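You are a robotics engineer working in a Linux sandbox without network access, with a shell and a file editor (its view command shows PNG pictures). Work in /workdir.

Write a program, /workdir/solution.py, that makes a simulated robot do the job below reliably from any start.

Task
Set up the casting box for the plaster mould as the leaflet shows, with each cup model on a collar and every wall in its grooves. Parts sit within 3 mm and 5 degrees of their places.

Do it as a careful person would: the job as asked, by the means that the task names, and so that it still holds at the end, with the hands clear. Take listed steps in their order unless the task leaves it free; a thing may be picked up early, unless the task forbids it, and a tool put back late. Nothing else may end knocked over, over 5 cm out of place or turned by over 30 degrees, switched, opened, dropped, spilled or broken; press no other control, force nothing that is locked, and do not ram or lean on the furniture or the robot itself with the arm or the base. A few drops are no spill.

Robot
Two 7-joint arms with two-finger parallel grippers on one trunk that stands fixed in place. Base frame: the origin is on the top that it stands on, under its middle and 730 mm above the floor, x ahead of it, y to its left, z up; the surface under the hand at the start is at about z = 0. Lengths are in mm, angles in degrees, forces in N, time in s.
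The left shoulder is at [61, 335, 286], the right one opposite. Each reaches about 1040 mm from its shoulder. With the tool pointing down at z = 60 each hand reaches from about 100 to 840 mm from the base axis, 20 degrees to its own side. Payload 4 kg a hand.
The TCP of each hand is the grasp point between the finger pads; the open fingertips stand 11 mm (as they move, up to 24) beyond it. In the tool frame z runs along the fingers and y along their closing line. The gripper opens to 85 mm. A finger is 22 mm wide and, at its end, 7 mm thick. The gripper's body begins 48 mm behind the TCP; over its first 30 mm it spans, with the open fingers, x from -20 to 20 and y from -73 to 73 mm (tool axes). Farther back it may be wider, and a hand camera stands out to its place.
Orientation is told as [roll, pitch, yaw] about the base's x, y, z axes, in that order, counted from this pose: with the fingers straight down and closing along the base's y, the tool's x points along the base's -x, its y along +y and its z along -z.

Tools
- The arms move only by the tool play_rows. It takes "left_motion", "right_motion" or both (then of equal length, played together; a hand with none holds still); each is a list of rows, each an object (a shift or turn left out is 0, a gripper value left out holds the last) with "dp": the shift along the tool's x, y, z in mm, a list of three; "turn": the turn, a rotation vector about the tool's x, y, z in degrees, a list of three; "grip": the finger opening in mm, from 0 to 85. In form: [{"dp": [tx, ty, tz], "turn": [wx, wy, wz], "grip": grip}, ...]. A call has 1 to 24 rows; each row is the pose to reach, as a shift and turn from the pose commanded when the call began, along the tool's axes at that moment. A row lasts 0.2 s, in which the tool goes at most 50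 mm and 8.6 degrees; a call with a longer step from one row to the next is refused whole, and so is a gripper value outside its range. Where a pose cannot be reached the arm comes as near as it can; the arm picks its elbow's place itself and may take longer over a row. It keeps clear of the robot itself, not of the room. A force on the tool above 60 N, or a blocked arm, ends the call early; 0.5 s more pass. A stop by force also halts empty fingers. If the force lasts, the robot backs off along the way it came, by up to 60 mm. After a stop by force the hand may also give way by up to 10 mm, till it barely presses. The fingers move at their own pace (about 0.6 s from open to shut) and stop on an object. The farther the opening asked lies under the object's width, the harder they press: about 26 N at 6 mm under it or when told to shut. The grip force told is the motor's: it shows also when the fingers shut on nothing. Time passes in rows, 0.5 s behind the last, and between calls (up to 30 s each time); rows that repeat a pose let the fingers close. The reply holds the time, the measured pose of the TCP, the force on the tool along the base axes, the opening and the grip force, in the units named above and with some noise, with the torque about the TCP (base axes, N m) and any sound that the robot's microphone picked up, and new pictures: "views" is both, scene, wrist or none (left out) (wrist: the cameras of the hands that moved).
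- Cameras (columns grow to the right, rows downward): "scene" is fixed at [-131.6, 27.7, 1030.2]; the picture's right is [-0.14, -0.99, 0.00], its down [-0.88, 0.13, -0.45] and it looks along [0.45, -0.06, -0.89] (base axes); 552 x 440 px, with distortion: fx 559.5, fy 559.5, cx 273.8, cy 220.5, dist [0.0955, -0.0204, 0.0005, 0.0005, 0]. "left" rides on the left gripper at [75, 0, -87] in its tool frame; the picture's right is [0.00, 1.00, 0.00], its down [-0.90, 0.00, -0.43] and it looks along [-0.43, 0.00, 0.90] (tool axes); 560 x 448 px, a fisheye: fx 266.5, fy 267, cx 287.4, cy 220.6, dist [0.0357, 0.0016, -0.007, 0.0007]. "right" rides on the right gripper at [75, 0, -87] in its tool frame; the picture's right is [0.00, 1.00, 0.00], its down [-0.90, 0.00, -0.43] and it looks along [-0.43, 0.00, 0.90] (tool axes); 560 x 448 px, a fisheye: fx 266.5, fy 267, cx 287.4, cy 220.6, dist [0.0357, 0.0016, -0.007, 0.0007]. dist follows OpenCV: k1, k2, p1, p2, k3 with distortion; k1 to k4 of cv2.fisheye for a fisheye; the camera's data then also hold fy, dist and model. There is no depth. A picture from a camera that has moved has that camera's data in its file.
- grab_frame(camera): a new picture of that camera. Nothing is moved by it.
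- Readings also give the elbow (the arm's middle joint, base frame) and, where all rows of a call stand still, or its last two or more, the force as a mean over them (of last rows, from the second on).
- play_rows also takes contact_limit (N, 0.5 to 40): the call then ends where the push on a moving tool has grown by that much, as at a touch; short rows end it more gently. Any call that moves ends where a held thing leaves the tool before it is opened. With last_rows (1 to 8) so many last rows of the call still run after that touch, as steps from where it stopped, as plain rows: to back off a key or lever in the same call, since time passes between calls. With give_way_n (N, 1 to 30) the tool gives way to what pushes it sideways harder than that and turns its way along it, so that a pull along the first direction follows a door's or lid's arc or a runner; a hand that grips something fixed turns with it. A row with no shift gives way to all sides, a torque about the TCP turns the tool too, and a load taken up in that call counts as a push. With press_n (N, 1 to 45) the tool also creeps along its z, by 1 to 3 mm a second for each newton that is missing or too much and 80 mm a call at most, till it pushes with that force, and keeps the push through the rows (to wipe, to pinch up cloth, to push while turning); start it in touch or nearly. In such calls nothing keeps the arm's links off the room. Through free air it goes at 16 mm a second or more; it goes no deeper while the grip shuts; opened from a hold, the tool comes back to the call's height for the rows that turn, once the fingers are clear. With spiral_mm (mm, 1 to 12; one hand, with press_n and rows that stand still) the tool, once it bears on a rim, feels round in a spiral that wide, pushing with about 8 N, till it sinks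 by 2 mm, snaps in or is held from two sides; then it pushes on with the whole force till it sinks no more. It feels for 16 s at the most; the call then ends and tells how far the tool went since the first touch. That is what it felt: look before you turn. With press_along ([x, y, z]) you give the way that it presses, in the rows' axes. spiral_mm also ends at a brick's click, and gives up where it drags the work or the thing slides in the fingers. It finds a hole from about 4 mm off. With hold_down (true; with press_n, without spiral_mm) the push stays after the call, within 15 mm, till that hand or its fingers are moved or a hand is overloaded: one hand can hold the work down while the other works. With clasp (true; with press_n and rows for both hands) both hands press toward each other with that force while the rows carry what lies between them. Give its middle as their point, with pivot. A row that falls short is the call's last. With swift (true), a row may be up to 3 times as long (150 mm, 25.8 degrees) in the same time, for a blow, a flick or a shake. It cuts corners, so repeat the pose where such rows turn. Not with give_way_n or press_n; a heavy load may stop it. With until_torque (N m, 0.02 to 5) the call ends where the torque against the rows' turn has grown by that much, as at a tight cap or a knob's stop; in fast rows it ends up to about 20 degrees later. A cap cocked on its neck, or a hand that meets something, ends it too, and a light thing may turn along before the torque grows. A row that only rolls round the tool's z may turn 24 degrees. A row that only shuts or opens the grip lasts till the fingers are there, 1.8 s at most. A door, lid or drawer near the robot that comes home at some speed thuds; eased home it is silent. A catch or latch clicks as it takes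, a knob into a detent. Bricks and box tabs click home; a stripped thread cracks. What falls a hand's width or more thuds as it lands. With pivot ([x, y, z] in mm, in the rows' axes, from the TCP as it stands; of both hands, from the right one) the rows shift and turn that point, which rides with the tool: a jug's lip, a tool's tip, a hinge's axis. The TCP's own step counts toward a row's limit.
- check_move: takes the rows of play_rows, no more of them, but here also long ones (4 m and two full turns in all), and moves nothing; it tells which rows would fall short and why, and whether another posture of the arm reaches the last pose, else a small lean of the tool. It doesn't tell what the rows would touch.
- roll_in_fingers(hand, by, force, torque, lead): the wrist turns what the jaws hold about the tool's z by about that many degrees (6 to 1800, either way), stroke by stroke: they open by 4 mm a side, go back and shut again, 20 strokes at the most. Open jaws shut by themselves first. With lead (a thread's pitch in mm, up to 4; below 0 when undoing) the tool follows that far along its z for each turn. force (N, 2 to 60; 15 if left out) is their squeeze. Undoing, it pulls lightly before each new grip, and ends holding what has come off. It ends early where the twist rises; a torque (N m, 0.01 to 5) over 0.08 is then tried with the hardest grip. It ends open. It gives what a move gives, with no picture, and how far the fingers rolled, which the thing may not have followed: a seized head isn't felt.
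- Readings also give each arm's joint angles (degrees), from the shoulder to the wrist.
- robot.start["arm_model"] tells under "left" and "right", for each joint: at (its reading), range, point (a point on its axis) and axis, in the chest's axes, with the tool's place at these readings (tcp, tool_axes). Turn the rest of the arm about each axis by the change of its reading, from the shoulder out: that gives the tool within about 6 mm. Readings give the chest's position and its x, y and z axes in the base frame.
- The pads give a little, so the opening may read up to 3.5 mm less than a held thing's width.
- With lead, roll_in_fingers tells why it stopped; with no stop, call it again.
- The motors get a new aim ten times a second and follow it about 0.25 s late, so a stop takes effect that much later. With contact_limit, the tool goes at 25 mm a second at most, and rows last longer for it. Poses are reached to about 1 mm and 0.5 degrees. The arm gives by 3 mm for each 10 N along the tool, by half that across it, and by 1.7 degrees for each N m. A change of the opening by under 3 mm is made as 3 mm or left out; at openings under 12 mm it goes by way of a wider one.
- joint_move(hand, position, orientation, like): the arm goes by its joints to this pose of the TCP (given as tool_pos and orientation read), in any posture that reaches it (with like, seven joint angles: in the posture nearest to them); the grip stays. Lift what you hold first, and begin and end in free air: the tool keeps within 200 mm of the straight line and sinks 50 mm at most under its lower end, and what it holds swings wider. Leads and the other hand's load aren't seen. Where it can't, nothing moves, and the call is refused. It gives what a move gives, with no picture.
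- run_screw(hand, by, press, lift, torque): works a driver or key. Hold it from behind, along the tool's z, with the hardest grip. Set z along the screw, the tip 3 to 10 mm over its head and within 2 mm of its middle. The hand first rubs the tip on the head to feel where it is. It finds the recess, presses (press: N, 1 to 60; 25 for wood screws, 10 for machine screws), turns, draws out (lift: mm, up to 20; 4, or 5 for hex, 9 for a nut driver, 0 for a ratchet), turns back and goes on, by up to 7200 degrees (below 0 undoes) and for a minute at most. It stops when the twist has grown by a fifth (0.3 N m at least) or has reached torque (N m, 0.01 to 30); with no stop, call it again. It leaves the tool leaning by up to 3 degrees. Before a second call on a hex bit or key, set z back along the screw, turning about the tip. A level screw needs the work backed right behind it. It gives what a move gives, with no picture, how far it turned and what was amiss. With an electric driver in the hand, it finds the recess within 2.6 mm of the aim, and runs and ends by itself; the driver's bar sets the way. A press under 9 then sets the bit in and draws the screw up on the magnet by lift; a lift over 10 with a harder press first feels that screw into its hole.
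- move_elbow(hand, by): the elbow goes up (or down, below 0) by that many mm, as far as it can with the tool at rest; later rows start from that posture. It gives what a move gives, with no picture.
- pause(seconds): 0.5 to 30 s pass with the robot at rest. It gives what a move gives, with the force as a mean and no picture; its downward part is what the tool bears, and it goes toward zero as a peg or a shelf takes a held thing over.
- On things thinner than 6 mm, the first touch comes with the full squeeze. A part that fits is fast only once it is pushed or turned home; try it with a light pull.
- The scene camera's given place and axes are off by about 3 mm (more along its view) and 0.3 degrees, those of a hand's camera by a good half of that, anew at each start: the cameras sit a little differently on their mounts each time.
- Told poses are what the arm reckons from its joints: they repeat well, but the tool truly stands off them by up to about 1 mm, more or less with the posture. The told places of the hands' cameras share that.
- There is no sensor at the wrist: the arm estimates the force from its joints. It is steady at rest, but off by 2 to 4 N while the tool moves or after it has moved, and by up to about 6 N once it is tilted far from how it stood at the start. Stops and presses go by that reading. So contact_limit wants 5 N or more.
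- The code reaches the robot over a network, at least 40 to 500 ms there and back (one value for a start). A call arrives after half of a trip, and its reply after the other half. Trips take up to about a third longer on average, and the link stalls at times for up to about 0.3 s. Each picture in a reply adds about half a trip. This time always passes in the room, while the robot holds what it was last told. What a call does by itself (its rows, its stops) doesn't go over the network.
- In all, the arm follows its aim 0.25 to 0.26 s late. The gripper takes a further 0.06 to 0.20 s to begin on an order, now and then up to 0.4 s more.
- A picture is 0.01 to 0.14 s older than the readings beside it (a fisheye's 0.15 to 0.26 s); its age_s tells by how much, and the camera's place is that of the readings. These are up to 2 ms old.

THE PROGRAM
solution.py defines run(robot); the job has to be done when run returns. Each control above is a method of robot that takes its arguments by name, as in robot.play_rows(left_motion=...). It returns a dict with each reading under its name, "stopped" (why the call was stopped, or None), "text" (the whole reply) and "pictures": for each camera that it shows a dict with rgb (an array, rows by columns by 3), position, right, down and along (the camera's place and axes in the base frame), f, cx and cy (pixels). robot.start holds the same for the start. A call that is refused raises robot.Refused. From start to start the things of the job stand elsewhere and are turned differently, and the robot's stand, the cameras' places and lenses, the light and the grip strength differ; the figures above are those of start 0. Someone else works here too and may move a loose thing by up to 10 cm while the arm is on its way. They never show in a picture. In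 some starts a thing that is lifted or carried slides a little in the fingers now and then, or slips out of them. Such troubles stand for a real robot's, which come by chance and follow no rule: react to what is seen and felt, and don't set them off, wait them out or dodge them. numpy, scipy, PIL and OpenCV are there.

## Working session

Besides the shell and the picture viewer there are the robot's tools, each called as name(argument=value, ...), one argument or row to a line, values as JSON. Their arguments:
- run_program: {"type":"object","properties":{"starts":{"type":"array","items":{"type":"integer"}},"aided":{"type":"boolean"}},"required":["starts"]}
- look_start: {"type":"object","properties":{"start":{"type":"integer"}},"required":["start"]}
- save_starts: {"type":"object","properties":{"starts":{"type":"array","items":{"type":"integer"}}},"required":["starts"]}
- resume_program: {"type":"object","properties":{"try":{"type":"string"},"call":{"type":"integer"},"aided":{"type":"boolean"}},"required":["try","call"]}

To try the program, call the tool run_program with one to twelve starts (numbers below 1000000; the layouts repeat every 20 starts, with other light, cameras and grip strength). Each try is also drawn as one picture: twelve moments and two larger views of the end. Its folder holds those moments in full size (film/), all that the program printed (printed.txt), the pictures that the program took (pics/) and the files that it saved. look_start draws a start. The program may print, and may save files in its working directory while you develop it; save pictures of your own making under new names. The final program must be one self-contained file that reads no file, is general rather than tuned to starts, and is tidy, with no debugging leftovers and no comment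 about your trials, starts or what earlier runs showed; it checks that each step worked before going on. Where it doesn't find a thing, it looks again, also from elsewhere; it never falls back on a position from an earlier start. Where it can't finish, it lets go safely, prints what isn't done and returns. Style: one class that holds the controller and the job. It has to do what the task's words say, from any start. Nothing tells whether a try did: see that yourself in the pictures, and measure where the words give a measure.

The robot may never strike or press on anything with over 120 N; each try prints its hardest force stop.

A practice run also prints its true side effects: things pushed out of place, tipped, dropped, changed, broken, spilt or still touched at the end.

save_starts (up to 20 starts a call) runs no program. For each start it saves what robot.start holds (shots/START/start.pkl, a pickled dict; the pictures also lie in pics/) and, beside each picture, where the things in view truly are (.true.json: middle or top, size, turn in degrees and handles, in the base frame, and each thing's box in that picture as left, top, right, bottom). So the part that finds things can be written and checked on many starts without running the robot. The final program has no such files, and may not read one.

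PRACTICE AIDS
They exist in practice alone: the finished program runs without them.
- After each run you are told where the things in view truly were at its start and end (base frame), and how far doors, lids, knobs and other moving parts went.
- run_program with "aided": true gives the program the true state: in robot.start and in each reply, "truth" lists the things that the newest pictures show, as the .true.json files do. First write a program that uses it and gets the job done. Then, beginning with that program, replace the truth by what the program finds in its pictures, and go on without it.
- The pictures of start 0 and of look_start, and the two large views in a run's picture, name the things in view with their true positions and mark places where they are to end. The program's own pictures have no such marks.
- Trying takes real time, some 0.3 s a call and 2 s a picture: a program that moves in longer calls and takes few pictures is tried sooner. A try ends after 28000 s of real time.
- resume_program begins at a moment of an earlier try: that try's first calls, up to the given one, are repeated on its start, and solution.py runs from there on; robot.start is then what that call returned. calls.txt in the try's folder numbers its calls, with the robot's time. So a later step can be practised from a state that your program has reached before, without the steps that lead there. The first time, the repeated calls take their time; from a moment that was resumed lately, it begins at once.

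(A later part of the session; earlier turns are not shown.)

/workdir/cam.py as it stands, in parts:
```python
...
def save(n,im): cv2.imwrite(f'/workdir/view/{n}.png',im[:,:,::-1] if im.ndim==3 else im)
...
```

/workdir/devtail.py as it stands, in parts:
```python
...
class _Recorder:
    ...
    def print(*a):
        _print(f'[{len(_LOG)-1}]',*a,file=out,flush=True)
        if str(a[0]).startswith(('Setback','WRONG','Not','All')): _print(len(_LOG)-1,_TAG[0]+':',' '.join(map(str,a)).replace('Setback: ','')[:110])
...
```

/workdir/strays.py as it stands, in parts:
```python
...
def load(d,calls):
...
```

save_starts(
  starts=[346],
)

```text
shots/346: start.pkl, pics/000_scene.true.json, pics/000_right.true.json, pics/000_left.true.json
```

```bash
cd /workdir && python - <<'EOF'
from PIL import Image, ImageDraw
import json,glob
fs=['375','378','388','393','395','398','400','402']
W,H=336,269
im=Image.new('RGB',(W*4,H*2))
for i,f in enumerate(fs):
    g=glob.glob(f'runs/049_start346/pics/{f}_*.png')[0]
    p=Image.open(g).convert('RGB').resize((W,H)); ImageDraw.Draw(p).text((4,4),f,fill=(255,255,0)); im.paste(p,((i%4)*W,(i//4)*H))
    j=json.load(open(g[:-3]+'json')); print(f,[round(x) for x in j['position']],[round(x,2) for x in j['along']])
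im.save('view/a.png')
EOF
sed -n '320,350p' runs/049_start346/calls.txt | awk '{d=$2-p; p=$2; printf "%s:%s:%.1f ", $1,substr($4,1,1),d}'
```

```text
375 [303, 178, 210] [-0.85, -0.18, -0.49]
378 [303, 178, 243] [-0.85, -0.18, -0.49]
388 [312, 181, 162] [-0.86, -0.19, -0.48]
393 [270, 91, 267] [-0.0, 0.43, -0.9]
395 [270, 241, 266] [-0.0, -0.43, -0.9]
398 [270, -16, 266] [-0.0, 0.43, -0.9]
400 [270, 134, 266] [0.0, -0.43, -0.9]
402 [227, -3, 266] [0.25, 0.35, -0.9]
320:c:841.6 321:p:1.0 322:p:1.6 323:p:2.0 324:p:1.3 325:p:1.3 326:p:1.0 327:p:1.7 328:p:1.1 329:p:2.2 330:p:1.5 331:p:1.7 332:p:1.0 333:p:2.2 334:p:1.1 335:p:2.0 336:p:1.3 337:p:1.3 338:p:1.0 339:p:1.7 340:p:1.0 341:p:2.4 342:p:1.8 343:p:4.2 344:p:1.0 345:p:2.0 346:p:1.5 347:p:1.5 348:j:4.6 349:p:1.0 350:j:10.1 
```

View /workdir/view/a.png

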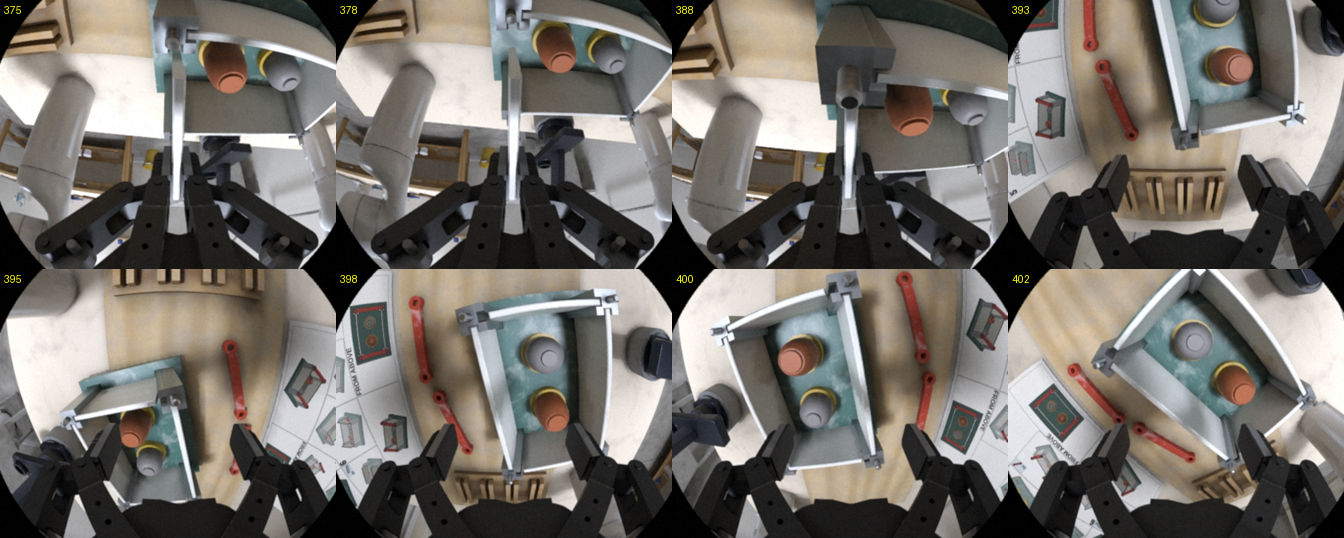

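```bash
cd /workdir && ls && wc -l src/*.py && cat off.py && cat t55.py
```

```text
cache
cache_short.pkl
cam.py
contacts.pkl
dev.py
devtail.py
dims.py
ed.py
final.py
final_candidate_1.py
final_candidate_2.py
final_candidate_3.py
held.pkl
heldset.py
jm.py
jms.pkl
kin.py
lastpics.py
lg.py
m241.pkl
measure.py
mk.sh
mkp.sh
mkr337.py
mks.sh
mv.py
o1.txt
o2.txt
off.py
pic.py
pics
probe_drop.py
probe_stray.py
probe_topple.py
probe_wall.py
replay.py
runs
sheet.py
shots
show.py
showlog.py
sim.py
solution.py
src
src_bak_016
src_bak_023
src_bak_026
src_bak_029
src_bak_031
src_bak_037
src_bak_041
src_bak_049
start0
state241.pkl
state337.pkl
strays.py
t1.py
t10.py
t11.py
t12.py
t13.py
t14.py
t15.py
t16.py
t17.py
t18.py
t19.py
t2.py
t20.py
t21.py
t22.py
t23.py
t24.py
t25.py
t26.py
t27.py
t28.py
t29.py
t3.py
t30.py
t31.py
t32.py
t33.py
t34.py
t35.py
t36.py
t37.py
t38.py
t4.py
t40.py
t41.py
t42.py
t43.py
t44.py
t45.py
t46.py
t47.py
t5.py
t50.py
t51.py
t52.py
t53.py
t54.pkl
t54.py
t55.py
t56.py
t6.py
t7.py
t8.py
t9.py
view
walls.pkl
wallset.py
  144 src/a_geometry.py
  193 src/b_shapes.py
  219 src/c_vision.py
  226 src/d_search.py
  143 src/e_arm.py
   95 src/f_plan.py
  726 src/g_job.py
 1746 total
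"""Offline rebuild of a final-build try from its pics."""
from dev import *
import json,types
def load(d,start):
    st=pickle.load(open(f'shots/{start}/start.pkl','rb'))
    R=types.SimpleNamespace(start=st,Refused=Exception)
    J=S.CastingBoxJob(R); told={h:m.copy() for h,m in J.mounts.items()}; V={}
    for f in sorted(glob.glob(f'runs/{d}/pics/*_*.json')):
        n,h=f.split('/')[-1][:-5].split('_')
        if h=='scene': continue
        p=json.load(open(f)); p['rgb']=cv2.imread(f[:-4]+'png')[...,::-1].copy()
        v=S.make_view(p,S.told_camera(p)@S.inverse(told[h]),85,J.mounts[h]); v.rgb=p['rgb']; v.hand=h; v.n=int(n)
        if int(n): V[int(n)]=v
    order=iter(V.values())
    J.glance=lambda hand:next(order); J.look_from=lambda *a:next(order); J.search=lambda s:None
    J.survey()
    return J,V
def seat_all(J,steps):
    for step in J.steps[:steps]:
        for place in step:
            part=J.loose([place])[0]; part.seat=place.seat; part.pose=J.base@place.seat; place.part=part
from off import *
J,V=load('045_start333',333)
seat_all(J,3)
for n in (249,251): J.track_base([V[n]])
print('base',J.base[:3,3],S.rotation_of(J.base))
place=min(J.steps[3],key=lambda p:(J.base@p.seat)[1,3]); part=max(J.loose([place]),key=lambda p:-p.pose[0,3]); part.seat=place.seat; part.pose=J.base@place.seat; place.part=part
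S.DEBUG=print
J.track_base([V[279]]); base0=J.base.copy()
place=[p for p in J.steps[3] if not p.part][0]; part=J.loose([place])[0]
for n in (282,283,285):
    f=J.refit(part,[V[n]]); print(n,f.pose[:3,3],S.rotation_of(S.inverse(S.turn(z=S.yaw_of(f.pose)))@f.pose),f.support); part.pose=f.pose
way=min(S.GRASPS['long wall'].ways,key=lambda w:np.abs(S.step_between(part.pose@w.tool,V[285].tool)).sum())
J.forget(part)
g=S.squared(S.inverse(V[285].tool)@part.pose,way.grip); J.held=S.Record(kind='long wall',hand='left',grip=g,gripped=g,pads=way.pads,droop=0)
print(way.style)
for n in (289,293,294,304,306,315,317,327,329,338): V[n].opening=5.5
for n in (289,293,294,304,306,315,317,327,329):
    print('--',n); v=V[n]; J.track_held(v)
    if n in (294,306,317,329):
        hidden=S.solids_of('long wall',v.tool@J.held.grip); J.track_base([v],hidden)
        for post in place.posts: J.inspect(post,[(v,J.base)],hidden)
        print('base vs before',S.step_between(base0,J.base),'seat',S.step_between(base0@place.seat,J.base@S.seat_of(place)))
    w=v.tool@J.held.grip
    print('wall vs true seat',S.step_between(base0@place.seat@S.turn(z=180*(w[:3,0]@base0[:3,0]<0)),w))
pickle.dump((base0,),open('/tmp/b.pkl','wb'))
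```

```bash
cd /workdir && cat src/g_job.py
```

```text
# ---------------------------------------------------------------- the job

SAFE_HEIGHT = 152.0
STANDOFF = 60.0
HOVER = 18.0
STEEPEST = 75.0
UNSEEN_SLIDE = 25.0
DIPS = ((-3, 4, 14), (-3, -3, 14), (3, -3, 14), (3, -4, 0))
OTHER = {"left": "right", "right": "left"}
LOOKOUTS = (("left", 280, 20, 90), ("left", 320, 250, 90), ("left", 320, 380, -90), ("left", 300, 130, -90),
            ("right", 280, 40, -90), ("right", 300, -170, -90), ("right", 300, -380, -90), ("right", 300, -380, 90),
            ("right", 300, -100, 90))
MOST_SETBACKS = 8
SWIVELS = (0, 20, -20, 40, -40, 60, -60)


class CastingBoxJob:
    """Drives the two arms through the leaflet's steps. A RuntimeError stands for a step that has to be done anew."""

    def __init__(self, robot):
        self.robot = robot
        self.state = robot.start
        self.arms = {hand: make_arm(robot.start, hand) for hand in HANDS}
        self.aims = {hand: self.tool(hand) for hand in HANDS}
        self.mounts = {hand: inverse(self.tool(hand)) @ told_camera(robot.start["pictures"][hand]) for hand in HANDS}
        self.steps = make_places()
        self.places = [place for step in self.steps for place in step]
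        self.board = self.base = self.held = None
        self.parts, self.bays, self.tried, self.snags, self.parked = [], [], [], [], set()
        self.active, self.detours = HANDS[0], cycle((-45, 45, 0))

    # ------------------------------------------------------------ readings

    def tool(self, hand):
        pose = shift(*self.state[f"{hand}_tool_pos"])
        pose[:3, :3] = Rotation.from_euler("xyz", self.state[f"{hand}_orientation"], degrees=True).as_matrix()
        return pose @ TOOL_DOWN

    def opening(self, hand):
        return float(np.clip(self.state[f"{hand}_grip_width"], 0, 86))

    def angles(self, hand):
        return np.array(self.state[f"{hand}_joint angles"], float)

    def view(self, hand):
        return make_view(self.state["pictures"][hand], self.tool(hand), self.opening(hand), self.mounts[hand])

    def is_holding(self, hand, kind):
        return -3.5 < self.opening(hand) - GRASPS[kind].width < 2.0

    # ------------------------------------------------------------ what stands in the way

    def room(self):
        frame, furniture = shift(*self.board[:2, 3]), (SHELF, *BRACKETS, *UPRIGHTS, SIDE_WALL, LEAFLET)
        return [(frame, body) for body in furniture] + [(np.eye(4), body) for body in MAST]

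    def feet(self):
        return [(shift(*arm.points[0, :2]), body) for arm in self.arms.values() for body in ARM_FOOT]

    def fixtures(self):
        return self.room() + self.feet()

    def things(self, without=None):
        return [solid for part in self.parts if part is not without for solid in solids_of(part.kind, part.pose)]

    def blockers(self, without=None):
        return self.things(without) + solids_of("base", self.base)

    def body(self, hand):
        """Points on the hand and on what it holds, as low as that may droop, in the tool frame."""
        points, held = hand_shape(round(self.opening(hand))).skin, self.held
        if held and held.hand == hand:
            points = np.vstack([points, carry(held.grip @ shift(z=-held.droop), SHAPES[held.kind].skin)])
        return points

    # ------------------------------------------------------------ moves

    def play(self, hand, poses, grip=None, look=False, **options):
        """Plays rows through poses on a line, and tells whether all were played. Only a contact limit may end them."""
        start, goal = self.aims[hand], poses[-1]
        rows = [row_of(start, pose) for pose in poses + [goal] * look]
        if grip is not None:
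            rows[0]["grip"] = float(np.clip(grip, 0, 85))
        self.state = self.robot.play_rows(**{f"{hand}_motion": rows}, views="wrist" if look else "none", **options)
        if self.state["stopped"] and "contact_limit" in options:
            way, gone = (goal - start)[:3, 3], (self.tool(hand) - start)[:3, 3]
            self.aims[hand] = between(start, goal, np.clip(gone @ way / (way @ way), 0, 1))
            self.check_hold(hand)
            return False
        self.check_arrival(hand, goal)
        return True

    def has_lost(self, hand):
        return self.held is not None and self.held.hand == hand and not self.is_holding(hand, self.held.kind)

    def check_hold(self, hand):
        if self.has_lost(hand):
            kind, self.held = self.held.kind, None
            raise RuntimeError(f"the {kind} has slipped out of the fingers")

    def check_arrival(self, hand, goal):
        short = self.state["stopped"] or np.linalg.norm((self.tool(hand) - goal)[:3, 3]) > 6
        self.aims[hand] = self.tool(hand) if short else goal
        self.check_hold(hand)
        if short:
            raise RuntimeError(f"the {hand} hand fell short: {self.state['stopped'] or 'its way is barred'}")

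    def slide(self, hand, goal, pace=30.0, **options):
        """Moves the hand straight to the goal, by about so many mm a row."""
        step = step_between(self.aims[hand], goal)
        count = int(min(22, max(np.linalg.norm(step[:3]) / pace, np.linalg.norm(step[3:]) / 5.0))) + 1
        return self.play(hand, [between(self.aims[hand], goal, (row + 1) / count) for row in range(count)], **options)

    def look(self, hand):
        self.slide(hand, self.aims[hand], look=True)
        return self.view(hand)

    def glance(self, hand):
        self.state = {**self.state, "pictures": self.robot.grab_frame(camera=hand)["pictures"]}
        return self.view(hand)

    def raised(self, pose, points):
        """The pose, lifted as far as is needed for the points that ride on it to clear everything on the table."""
        return shift(z=max(0.0, SAFE_HEIGHT - carry(pose, points)[:, 2].min())) @ pose

    def rise(self, hand):
        """Lifts the hand above everything on the table, or as far as the arm keeps clear of the room."""
        arm, start, room = self.arms[hand], self.aims[hand], self.room()
        least = link_clearances(arm, self.angles(hand), room).min(initial=6)
        for climb in np.arange((self.raised(start, self.body(hand)) - start)[2, 3], 3, -4):
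            angles = reach(arm, shift(z=climb) @ start, self.angles(hand), list(range(7)))
            if angles is None or link_clearances(arm, angles, room).min() >= least:
                self.slide(hand, shift(z=climb) @ start)
                break

    def postures(self, hand, path):
        """The joint angles along a path of slides, with the least swivel that keeps the arm off the room; or None."""
        arm, room = self.arms[hand], self.room()
        for swivel in SWIVELS:
            angles = elbow_up(arm, path[0], swivel)
            if angles is None and swivel == 0:
                break
            if angles is not None and (passed := follow(arm, angles, path, room)):
                return passed
        return None

    def rehearse(self, hand, path, opening):
        """Makes sure that the robot would not keep the hand from sliding along a path."""
        rows = [{**row_of(self.aims[hand], pose), "grip": opening} for pose in path]
        if "fall short" in self.robot.check_move(**{f"{hand}_motion": rows})["text"]:
            raise RuntimeError(f"the way of the {hand} hand is barred")

    def swing(self, hand, pose, angles):
        orientation = Rotation.from_matrix((pose @ TOOL_DOWN)[:3, :3]).as_euler("xyz", degrees=True)
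        self.state = self.robot.joint_move(hand=hand, position=pose[:3, 3].tolist(), orientation=orientation.tolist(),
                                           like=angles.tolist())

    def travel(self, hand, goal, onward=()):
        """Takes the hand by its joints to a pose above everything on the table, from which it can slide onward.

        An arm that meets something goes back, and keeps away from that posture from then on.
        """
        self.rise(hand)
        arm, body, idle = self.arms[hand], self.body(hand)[::3], [(self.tool(OTHER[hand]), IDLE_HAND)]
        room, fixtures = self.room() + idle, self.fixtures() + idle

        def margins(angles):
            points = carry(forward(arm, angles)[0], body)
            return np.r_[points[:, 2].min() - (SAFE_HEIGHT - 10), 650 - np.abs(points[:, 1]).max(),
                         self.board[0, 3] + 260 - points[:, 0].max(), clearances(points, fixtures, 15) - 12,
                         link_clearances(arm, angles, room) - 7, angles - arm.limits[:, 0] - 3,
                         arm.limits[:, 1] - angles - 3,
                         [np.abs(angles - snag)[:4].max() - 12 for other, snag in self.snags if other == hand]]

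        goals = [shift(z=-sag) @ goal for sag in (0, 8, 16, 24)]
        goal = next((goal for goal in goals if self.postures(hand, [goal, *onward])), goal)
        ends = self.postures(hand, [goal, *onward])
        way = ends and route(self.angles(hand), ends[0], margins)
        if not way:
            raise RuntimeError(f"the {hand} hand finds no clear way")
        if self.held:
            way = [angles for leg in zip([self.angles(hand), *way], way) for angles in loaded_legs(arm, *leg, room)]
        self.parked.discard(hand)
        for angles, pose in zip(way, [forward(arm, angles)[0] for angles in way[:-1]] + [goal]):
            before = self.tool(hand), self.angles(hand)
            try:
                self.swing(hand, pose, angles)
            except self.robot.Refused:
                self.snags.append((hand, (before[1] + angles) / 2))
                raise
            if self.state["stopped"] and not self.has_lost(hand):
                self.snags.append((hand, self.angles(hand)))
                self.swing(hand, *before)
            self.check_arrival(hand, pose)

    def park(self, hand):
        if hand not in self.parked:
            self.travel(hand, tool_pose(290, SIDES[hand] * 520, 190, SIDES[hand] * 100))
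            self.parked.add(hand)

    def take_turn(self, hand):
        """Gets the other hand out of this one's way."""
        self.park(OTHER[hand])
        self.active = hand

    def look_from(self, hand, x, y, yaw, height=200):
        """A picture by an open hand that points down."""
        self.take_turn(hand)
        if self.opening(hand) < 80:
            self.rise(hand)
            self.slide(hand, self.aims[hand], grip=85)
        poses = [tool_pose(x, y, height, yaw + extra) for extra in (0, 25, -25)]
        self.travel(hand, next((pose for pose in poses if self.postures(hand, [pose])), poses[0]))
        return self.look(hand)

    def look_at(self, point, yaw=90):
        """A picture from above a point, by the hand that works there."""
        hand = self.active if abs(point[1]) < 150 else HANDS[int(point[1] < 0)]
        x, y = np.clip(point[:2], (270, -520), (self.board[0, 3] + 20, 520))
        return self.look_from(hand, x, y, yaw, 180)

    # ------------------------------------------------------------ keeping track of the parts

    def set_base(self, pose):
        self.base = pose
        for part in self.parts:
            if part.seat is not None:
                part.pose = pose @ part.seat

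    def track_base(self, views, hidden=()):
        """Fits the base, with all that is seated on it, to pictures, and tells whether it is there; None if hidden."""
        loose = [solid for part in self.loose(self.places) for solid in solids_of(part.kind, part.pose)]
        sights = [sight(view, loose + list(hidden)) for view in views]
        found = fit(assembly(self.parts), self.base, sights, (3, 3, 1, 0.5, 0.5, 2), (4, 4, 0, 0, 0, 2))
        DEBUG("base", step_between(self.base, found.pose), round(found.support, 2), found.count)
        if found.count < 80:
            return None
        if found.support > CONVINCING:
            self.set_base(found.pose)
        return bool(found.support > CONVINCING)

    def loose(self, places):
        """The loose parts that belong in one of the places."""
        kinds = [place.kind for place in places]
        return [part for part in self.parts if part.seat is None and part.kind in kinds]

    def missing(self):
        """How many parts of each kind are yet to be found."""
        return Counter(place.kind for place in self.places) - Counter(part.kind for part in self.parts)

    def refit(self, part, views, search=6):
        """Fits a loose part anew near its last pose; None where the views don't show that place."""
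        return identify(part.kind, stances(part.kind, part.pose, self.board), views, self.blockers(part), search)

    def forget(self, part):
        self.parts = [other for other in self.parts if other is not part]
        for place in self.places:
            place.part = None if place.part is part else place.part

    def take_in(self, views):
        """Adds the missing parts that the views show best, and tells whether there were any.

        Once the hands have been at work, a part may also have strayed; a plain stand wins if it fits nearly as well.
        """
        def taken(kind):
            return self.blockers() + self.feet() + self.bays * ("wall" not in kind)

        known, fits, vacant = len(self.parts), [], vacant_cells(self.board, self.things() + self.feet() + self.bays)
        for kind, count in self.missing().items():
            fits += [(found.support, kind, found) for found in discover(kind, count, views, self.board, taken(kind))]
            if self.tried and "wall" not in kind:
                fits += [(found.support - 0.05, kind, found)
                         for found in discover_stray(kind, views, self.board, taken(kind), vacant)]
        for _, kind, found in sorted(fits, key=lambda entry: -entry[0]):
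            if kind in self.missing() and clearances(carry(found.pose, SHAPES[kind].core), taken(kind), 1).min() > 0:
                DEBUG("found", kind, found.pose[:3, 3], round(tilt_of(found.pose)), round(found.support, 2))
                self.parts.append(Record(kind=kind, pose=found.pose, seat=None))
                self.bays += [(found.pose, HOLDER_BAY)] * ("wall" in kind)
        return len(self.parts) > known

    def update(self, views):
        """Checks the base and the loose parts against new pictures, and searches these for what is missing."""
        near = [view for view, _, _ in sights_of("base", self.base, views, [])]
        if near and self.track_base(near) is False:
            for found in discover("base", 1, views, self.board, [])[:1]:
                self.set_base(found.pose @ turn(z=180 * (found.pose[:3, 0] @ self.base[:3, 0] < 0)))
        for part in self.loose(self.places):
            found = self.refit(part, views)
            if found and found.support < CONVINCING:
                DEBUG("gone", part.kind, part.pose[:3, 3], round(found.support, 2), found.count)
                self.forget(part)
            elif found:
                part.pose = found.pose
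        while self.take_in(views):
            pass

    def survey(self):
        """Calibrates the cameras, and finds the board, the base and the parts."""
< truncated lines 301-443 >
...fingers missed the {part.kind}")
        self.forget(part)
        self.held = Record(kind=part.kind, hand=hand, grip=grip, gripped=grip, pads=plan.way.pads, origin=part.pose,
                           droop=0.0)
        self.slide(hand, shift(z=25) @ self.aims[hand], 8)
        self.rise(hand)

    def track_held(self, view):
        """Fits the held part to the picture, since it may slide and tip between the pads.

        A wall shows its edge alone, so it counts as sitting as it was gripped unless this picture plainly denies that.
        """
        held, sights, is_wall = self.held, [sight(view, self.blockers(), view.tool)], "wall" in self.held.kind
        if is_wall:
            held.grip = held.gripped
        guesses = product((0, 10, 20, 30, -10), ((2, 0.5, 4, 0.1, 0.5, 0.1), (3, 1, 6, 3, 5, 0.1)))
        near, *others = (fit(SHAPES[held.kind], held.grip @ shift(z=-slid), sights, spread, (3, 0, 6, 0, 0, 0),
                             held.pads) for slid, spread in guesses)
        far = max(others, key=lambda found: found.support)
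        found = far if far.support > near.support + (0.2 if is_wall else 0.1) else near
        DEBUG("held", step_between(held.grip @ held.pads, found.pose @ held.pads), round(near.support, 2), round(far.support, 2))
        if found.support > CONVINCING and (found is far or not is_wall):
            held.grip = squared(found.pose, held.gripped) if is_wall else found.pose

    def height_over(self, seat):
        return step_between(seat, self.tool(self.held.hand) @ self.held.grip)[2]

    def thread(self, mouth):
        """Dips the held wall into the mouths of its grooves, one end after the other, and tells whether that went well.

        Each of the dips tells how far out and how high the first end is, and how far the second end rises above it.
        """
        held, hand = self.held, self.held.hand
        length = np.ptp(SHAPES[held.kind].edges[:, 0])
        for end in (1, -1):
            path = [mouth @ shift(end * (length / 2 + out), 0, high) @ turn(y=end * np.degrees(rise / length)) @
                    shift(-end * length / 2) @ inverse(held.grip) for out, high, rise in DIPS]
            if (clearances(carry(path[0], self.body(hand)), self.fixtures(), 10).min() > 8 and
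                    follow(self.arms[hand], self.angles(hand), path, self.room())):
                return all(self.slide(hand, pose, 3, contact_limit=8) for pose in path)
        return False

    def lower(self, seat, entry):
        """Lowers the held part along the axis of a seat, and tells whether it got there.

        Where a chamfer pushes the hand aside, the way down goes on from there. A wall that rides on a post is hardly
        felt: it tips between the pads until it jams halfway down.
        """
        held, is_wall = self.held, "wall" in self.held.kind
        self.slide(held.hand, seat @ shift(z=entry + 12) @ inverse(held.grip), 3)
        height = entry - 5 if is_wall and self.thread(seat @ shift(z=entry)) else entry + 4
        start = seat @ shift(z=height) @ inverse(held.grip)
        self.slide(held.hand, start, 3)
        for _ in range(3):
            drops = [*np.arange(1.5, min(7.5, height), 1.5),
                     *np.linspace(min(7.5, height), height + 1.5, int(min(17, height / 2.5)) + 2)]
            self.play(held.hand, [shift(*-drop * seat[:3, 2]) @ start for drop in drops], contact_limit=8)
            DEBUG("lower", step_between(seat, self.tool(held.hand) @ held.grip), self.state["stopped"], self.state[f"{held.hand}_wrist_force"])
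            if not 2.0 < self.height_over(seat) < min(height, entry) - 1.0:
                break
            start, height = shift(*(self.tool(held.hand) - start)[:3, 3]) @ start, self.height_over(seat)
        if is_wall and UNSEEN_SLIDE < self.height_over(seat) < entry - 15:
            held.droop = self.height_over(seat)
            raise RuntimeError(f"the {held.kind} has tipped in the fingers")
        if self.height_over(seat) > 2.0:
            self.track_held(self.look(held.hand))
        return self.height_over(seat) < (UNSEEN_SLIDE if is_wall else 2.5)

    def insert(self, places):
        """Sets the held part into the best of the places."""
        held = self.held
        hand = held.hand
        NOTE("carry " + held.kind)
        self.track_held(self.look(hand))
        _, place, heading = self.best_seat(hand, held.kind, held.grip, places)
        if place is None:
            raise RuntimeError(f"the {held.kind} can't be set in as it is held")

        def seat():
            return self.base @ seat_of(place) @ turn(z=heading)

        def hover():
            return seat() @ shift(z=place.entry + HOVER) @ inverse(held.grip)

        onward = self.stations(seat() @ inverse(held.grip), self.opening(hand) + 10, self.body(hand))[2::-1]
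        self.travel(hand, self.raised(hover(), self.body(hand)), onward)
        self.rehearse(hand, onward, self.opening(hand))
        self.track_held(self.look(hand))
        aside = 0.0
        for steps in (0, 1, -1, 2, -2):
            NOTE("hover " + held.kind)
            self.slide(hand, hover(), look=True)
            view = self.view(hand)
            self.track_held(view)
            hidden = solids_of(held.kind, view.tool @ held.grip)
            if not self.track_base([view], hidden):
                raise RuntimeError("the base is not where it was")
            for post in place.posts:
                self.inspect(post, [(view, self.base)], hidden)
            NOTE("lower " + held.kind)
            if self.lower(seat() @ shift(*steps * aside * held.pads[:3, 0]), place.entry):
                return self.release(place, heading)
            tipped = step_between(seat() @ held.pads, self.tool(hand) @ held.grip @ held.pads)[4]
            aside = aside or np.copysign(2.5 if "wall" in held.kind else 1.0, tipped)
            climb = place.entry + HOVER - self.height_over(seat())
            self.slide(hand, shift(*climb * seat()[:3, 2]) @ self.aims[hand], 8)
        raise RuntimeError(f"the {held.kind} doesn't go home")

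    def let_go(self):
        """Opens the fingers, and draws the hand back from the part that it has set down."""
        held, hand = self.held, self.held.hand
        part, self.held = Record(kind=held.kind, pose=self.tool(hand) @ held.grip, seat=None), None
        self.parts.append(part)
        self.slide(hand, self.aims[hand], grip=GRASPS[held.kind].width + 10)
        self.slide(hand, self.aims[hand] @ shift(z=-STANDOFF), 15)
        return part

    def release(self, place, heading):
        """Lets go of a part that has gone home, and looks whether it sits in its place."""
        NOTE("release " + place.kind)
        hand, part = self.held.hand, self.let_go()
        place.part, part.seat = part, seat_of(place) @ turn(z=heading)
        part.pose = self.base @ part.seat
        self.slide(hand, self.aims[hand], grip=85, look=True)
        view = self.view(hand)
        if not self.track_base([view]) or self.inspect(place, [(view, self.base)]) != "home":
            self.check_box()

    def put_back(self):
        """Sets the held part down on its origin, where it has to be found anew."""
        NOTE("put back")
        hand, goal = self.held.hand, self.held.origin @ inverse(self.held.grip)
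        above = shift(z=35 + self.held.droop) @ goal
        if np.linalg.norm((goal - self.aims[hand])[:2, 3]) > 10 or self.aims[hand][2, 3] > above[2, 3]:
            self.travel(hand, self.raised(goal, self.body(hand)), [goal])
            self.slide(hand, above)
        for _ in range(3):
            self.slide(hand, shift(z=-3) @ goal, 2.5, contact_limit=8)
            if self.tool(hand)[2, 3] < goal[2, 3] + 5:
                break
        self.forget(self.let_go())

    def set_down(self):
        """Lowers the held part where it is, until it bears on something, and lets go of it."""
        hand = self.held.hand
        lowest = carry(self.aims[hand], self.body(hand))[:, 2].min()
        self.slide(hand, shift(z=-lowest) @ self.aims[hand], 4, contact_limit=8)
        self.let_go()

    def regrip(self, parts):
        """Picks up one of these parts, which can't be set in from where they lie, to be put back on a clear spot."""
        kind = parts[0].kind
        for stands in stands_for(kind, self.board, self.base, self.blockers() + self.bays):
            if plan := self.plan([part for part in parts if part.kind == kind], stands):
                self.pick(plan)
                self.track_held(self.look(plan.hand))
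                _, stand, heading = self.best_seat(plan.hand, kind, self.held.grip, stands)
                if stand:
                    self.held.origin = self.base @ stand.seat @ turn(z=heading)
                raise RuntimeError(f"the {kind} has to be gripped anew")
        for part in parts:
            self.forget(part)
        raise RuntimeError(f"no {kind} is to be had")

    def inspect(self, place, looks, hidden=()):
        """What (view, pose of the base) pairs show of a place: that it is hidden, empty, or its part askew or home."""
        sights = [sight(view, self.blockers(place.part) + list(hidden), base) for view, base in looks]
        found = fit(SHAPES[place.kind], place.seat, sights, (2, 2, 1, 0.5, 0.5, 2),
                    (2, 2, 12 * (len(looks) > 1), 0, 0, 0))
        DEBUG("seat", place.kind, step_between(place.seat, found.pose), round(found.support, 2), found.count)
        if found.count < 40:
            return "hidden"
        if found.support < DOUBTFUL or not (place.part or found.support > CONVINCING and
                                            has_tint(place.kind, found.pose, sights)):
            return "empty"
        place.seen = found.pose
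        return "home" if is_home(place, found.pose) else "askew"

    def look_over(self, yaw):
        """A picture of the box, and the pose of the base in it."""
        view = self.look_at(self.base[:3, 3], yaw)
        if not self.track_base([view]):
            raise RuntimeError("the base is not where it was")
        return view, self.base

    def check_box(self):
        """Takes note of which parts are in their places, seen from two sides, or from four where one seems amiss."""
        NOTE("check")
        looks, filled = [self.look_over(yaw) for yaw in (90, -90)], [place for place in self.places if place.part]
        amiss = [place for place in filled if self.inspect(place, looks) in ("empty", "askew")]
        if amiss:
            DEBUG("WRONG?", [place.kind for place in amiss])
            looks += [self.look_over(yaw) for yaw in (55, -55)]
        for place in amiss + self.open_places():
            if place.part or place.kind in self.missing():
                state = self.inspect(place, looks)
                if state == "home" and not place.part:
                    place.part = Record(kind=place.kind, pose=self.base @ place.seat, seat=place.seat)
                    self.parts.append(place.part)
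                elif state in ("empty", "askew") and place.part:
                    DEBUG("WRONG", place.kind, state)
                    self.forget(place.part)
                if state == "askew":
                    self.parts.append(Record(kind=place.kind, pose=self.base @ place.seen, seat=None))

    # ------------------------------------------------------------ the whole job

    def open_places(self):
        """The open places of the first step that isn't done."""
        return next(filter(None, ([place for place in step if place.part is None] for step in self.steps)), [])

    def next_places(self):
        """The places to choose from. Posts go in from the side where the board bears the base."""
        places = self.open_places()
        if places[0].kind == "post":
            return [min(places, key=lambda place: board_edge(self.board, (self.base @ place.seat)[:2, 3])[0])]
        return places

    def next_parts(self, places):
        """The parts to choose from. One that lies on the base is in the way of the others."""
        parts, base = self.loose(places), solids_of("base", self.base @ shift(z=BASE.top))[:1]
        if not parts:
            raise RuntimeError(f"no {places[0].kind} is to be seen")
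        return [part for part in parts if clearances(carry(part.pose, SHAPES[part.kind].skin), base, 1) < 0] or parts

    def build(self):
        """Sets in the parts that are left, step by step."""
        if self.base is None:
            self.survey()
        while step := self.open_places():
            places = self.next_places()
            parts = self.next_parts(places)
            plan = self.plan([part for part in parts if not has_fallen(part.pose)], places)
            if plan is None:
                self.regrip(parts)
            DEBUG(plan.part.kind, plan.hand, plan.part.pose[:3, 3], plan.way.style, round(180 - tilt_of(plan.part.pose @ plan.way.tool)), "cost", round(plan.cost), self.state["time"])
            self.pick(plan)
            self.insert(places)
            if all(place.part for place in step):
                self.check_box()

    def free_hand(self):
        """Puts back what the hand holds, or else draws the empty hand back from where it works."""
        if self.held:
            self.put_back()
        elif self.aims[self.active][2, 3] < SAFE_HEIGHT:
            self.attempt(self.slide, self.active, self.aims[self.active] @ shift(z=-30), 10)

    def recover(self):
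        """Frees the hand, and looks anew at where it was."""
        NOTE("recover")
        spots = [self.held.origin[:3, 3]] if self.held else []
        spots.append(self.aims[self.active][:3, 3])
        self.free_hand()
        if self.base is not None:
            self.search(spots)
        elif self.board is None:
            for hand in HANDS:
                self.slide(hand, shift(x=-15) @ self.aims[hand] @ turn(z=15))

    def attempt(self, action, *arguments):
        try:
            action(*arguments)
            return True
        except (RuntimeError, self.robot.Refused) as error:
            print(f"Setback: {error}.")
            return False

    def run(self):
        """Builds the box, taking it up again after each setback, and ends with the hands empty and clear."""
        setbacks, done = Counter(), self.attempt(self.build)
        while not done and max(setbacks.values(), default=0) < MOST_SETBACKS:
            setbacks[sum(place.part is None for place in self.places)] += 1
            done = self.attempt(self.recover) and self.attempt(self.build)
        if not self.attempt(self.free_hand) and self.held:
            self.attempt(self.set_down)
        for hand in HANDS * (self.board is not None):
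            self.attempt(self.park, hand)
        left = [place.kind for place in self.places if place.part is None]
        print("All parts are in their places." if done else f"Not done: {', '.join(left) or 'the last check'}.")


def run(robot):
    CastingBoxJob(robot).run()
```

```bash
cd /workdir && sed -n 298,446p src/g_job.py
```

```text
    def survey(self):
        """Calibrates the cameras, and finds the board, the base and the parts."""
        NOTE("survey")
        self.board = find_board([self.glance(hand) for hand in HANDS])
        views = [self.look_from(*lookout) for lookout in LOOKOUTS]
        by_camera = [[view for view in views if view.mount is self.mounts[hand]] for hand in HANDS]
        for own in by_camera:
            locate_camera(own)
        self.board = find_board(views)
        bases = discover("base", 1, views, self.board, [])
        if not bases:
            raise RuntimeError("the base is not to be seen")
        for own in by_camera:
            aim_camera(own, bases[0].pose)
        self.base = stained_end_first(bases[0].pose, views)
        self.board = fit(SHAPES["board"], self.board, [sight(view, self.blockers()) for view in views],
                         (5, 5, 0.1, 0.02, 0.02, 1), (4, 4, 0, 0, 0, 0)).pose
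        DEBUG("board", self.board[:3, 3], yaw_of(self.board), "base", self.base[:3, 3], yaw_of(self.base))
        self.update(views)
        if self.missing():
            self.search([self.base[:3, 3]])

    def search(self, spots):
        """Looks at spots from two sides. While a part is missing, it looks at the box and from new lookouts, too."""
        NOTE("search")
        views = [self.look_at(spot, yaw) for spot in spots for yaw in (90, -90)]
        self.update(views)
        if self.missing() or not self.open_places():
            self.check_box()
        aside = next(self.detours)
        for hand, x, y, yaw in sorted(LOOKOUTS, key=lambda lookout: np.linalg.norm(lookout[1:3] - spots[0][:2])):
            if self.missing():
                views.append(self.look_from(hand, x, y + aside, yaw))
                self.update(views)

    # ------------------------------------------------------------ planning

    def stations(self, pose, opening, load):
        """The poses that the hand passes on its way down to this one, empty, and up again with its load."""
        skin, standoff = hand_shape(round(opening)).skin, pose @ shift(z=-STANDOFF)
        return [self.raised(standoff, skin), standoff, pose, self.raised(pose, np.vstack([skin, load]))]

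    def effort(self, hand, pose, opening, load, limit, picking):
        """What speaks against picking up or setting down a load at this pose; infinite beyond the limit."""
        skin = hand_shape(round(opening)).skin
        _, standoff, _, lifted = stations = self.stations(pose, opening, load)
        ground = [(np.eye(4), TABLE), (self.board, BOARD_AND_MARGIN)]
        if tilt_of(pose @ TOOL_DOWN) > STEEPEST or clearances(carry(pose, skin), ground, 2).min() < 1.5:
            return np.inf
        obstacles, gaps = self.blockers() + self.bays + self.fixtures(), 14.0
        for passed in (pose, between(pose, standoff, 0.3), standoff, between(pose, lifted, 0.2),
                       between(pose, lifted, 0.5), lifted):
            gaps = np.minimum(gaps, clearances(carry(passed, skin), obstacles, 14))
            if gaps.min() < 1.5 or 1.5 * (14 - gaps).sum() > limit:
                return np.inf
        postures = self.postures(hand, stations if picking else stations[::-1])
        if not postures:
            return np.inf
        strain = max(0.4 * max(0, abs(angles[6]) - 130) + 2 * max(0, angles[3] - 134) + 0.3 * abs(angles[2]) +
                     max(0, 40 - angles[3]) for angles in postures)
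        repeats = sum(hand == other and (np.abs(step_between(pose, tried)) < 20).all() for other, tried in self.tried)
        return 1.5 * (14 - gaps).sum() + strain + 15 * repeats

    def best_seat(self, hand, kind, grip, places, limit=np.inf):
        """The least effort, the place and the heading for a part that sits in the tool by this grip."""
        best, load = (np.inf, None, None), carry(grip, SHAPES[kind].skin)
        for place in places:
            for heading in place.headings:
                if place.kind == kind and best[0] > 2:
                    pose = self.base @ seat_of(place) @ turn(z=heading) @ inverse(grip)
                    effort = self.effort(hand, pose, GRASPS[kind].width + 10, load, min(limit, best[0]), False)
                    best = (effort, place, heading) if effort < best[0] else best
        return best

    def plan(self, parts, places):
        """Chooses one of the parts for these places, the hand and the grasp; None if none will do."""
        options = [(reluctance(hand, part, way) + 10 * (hand in self.parked), part, hand, way) for part in parts
                   for way in GRASPS[part.kind].ways for hand in HANDS]
        best, seats = Record(cost=np.inf), {}
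        for cost, part, hand, way in sorted(options, key=lambda option: option[0]):
            key = (part.kind, hand, way.style)
            if cost + seats.get(key, 0) < best.cost - 3:
                cost += self.effort(hand, part.pose @ way.tool, GRASPS[part.kind].width + 16,
                                    carry(way.grip, SHAPES[part.kind].skin), best.cost - cost, True)
                if cost < best.cost - 3:
                    if key not in seats:
                        seats[key] = self.best_seat(hand, part.kind, way.grip, places)[0]
                    if cost + seats[key] < best.cost:
                        best = Record(cost=cost + seats[key], part=part, hand=hand, way=way)
        return best if best.cost < np.inf else None

    # ------------------------------------------------------------ one part

    def check_surroundings(self, view, spot):
        """Makes sure that the loose parts round a spot still stand where they did."""
        for part in self.loose(self.places):
            if np.linalg.norm(part.pose[:3, 3] - spot) < 220:
                found = self.refit(part, [view], 3)
                if found and found.count > 60 and found.support < DOUBTFUL:
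                    DEBUG("other", part.kind, part.pose[:3, 3], round(found.support, 2), found.count)
                    raise RuntimeError(f"a {part.kind} is not where it was")

    def check_part(self, part, views):
        """Fits the part to the newest picture and then to all of them, and makes sure that it hasn't moved."""
        before = part.pose
        for some, search in ((views[-1:], 8), (views, 3)):
            found = self.refit(part, some, search)
            DEBUG("part", *([step_between(part.pose, found.pose), round(found.support, 2), found.count] if found else []))
            if found and found.support > DOUBTFUL:
                part.pose = aligned(part.kind, found.pose, before)
            elif found or some is views:
                self.forget(part)
                raise RuntimeError(f"the {part.kind} is not where it was")
        step = step_between(before, part.pose)
        if np.linalg.norm(step[:3]) > 6 or np.linalg.norm(step[3:]) > 8:
            raise RuntimeError(f"the {part.kind} has moved")

    def pick(self, plan):
        """Closes in on a part, fitting it anew on the way, grips it and lifts it."""
        hand, part, grasp, width = plan.hand, plan.part, plan.way.tool, GRASPS[plan.part.kind].width
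        NOTE("approach " + part.kind)
        self.take_turn(hand)
        self.tried.append((hand, part.pose @ grasp))
        above, *onward = self.stations(part.pose @ grasp, width + 16, carry(plan.way.grip, SHAPES[part.kind].skin))
        self.travel(hand, above, onward)
        self.rehearse(hand, onward, width + 16)
        views = [self.look(hand)]
        self.check_surroundings(views[0], part.pose[:3, 3])
        self.slide(hand, part.pose @ grasp @ shift(z=-STANDOFF), grip=width + 16, look=True)
        views.append(self.view(hand))
        self.check_part(part, views)
        self.slide(hand, part.pose @ grasp @ shift(z=5 - STANDOFF), 3)
        if not self.slide(hand, part.pose @ grasp, 5, contact_limit=10, look=True):
            raise RuntimeError(f"the fingers met something at the {part.kind}")
        views.append(self.view(hand))
        self.check_part(part, views)
        if np.linalg.norm(step_between(self.tool(hand), part.pose @ grasp)[:3]) > 1.5:
            self.slide(hand, part.pose @ grasp, 3)
        grip = squared(inverse(self.tool(hand)) @ part.pose, plan.way.grip)
        NOTE("grip " + part.kind)
        self.slide(hand, self.aims[hand], grip=width - 12)
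        DEBUG("grip", step_between(inverse(grasp), grip), self.opening(hand))
        if not self.is_holding(hand, part.kind):
            self.slide(hand, self.aims[hand], grip=width + 16)
            raise RuntimeError(f"the fingers missed the {part.kind}")
        self.forget(part)
        self.held = Record(kind=part.kind, hand=hand, grip=grip, gripped=grip, pads=plan.way.pads, origin=part.pose,
                           droop=0.0)
```

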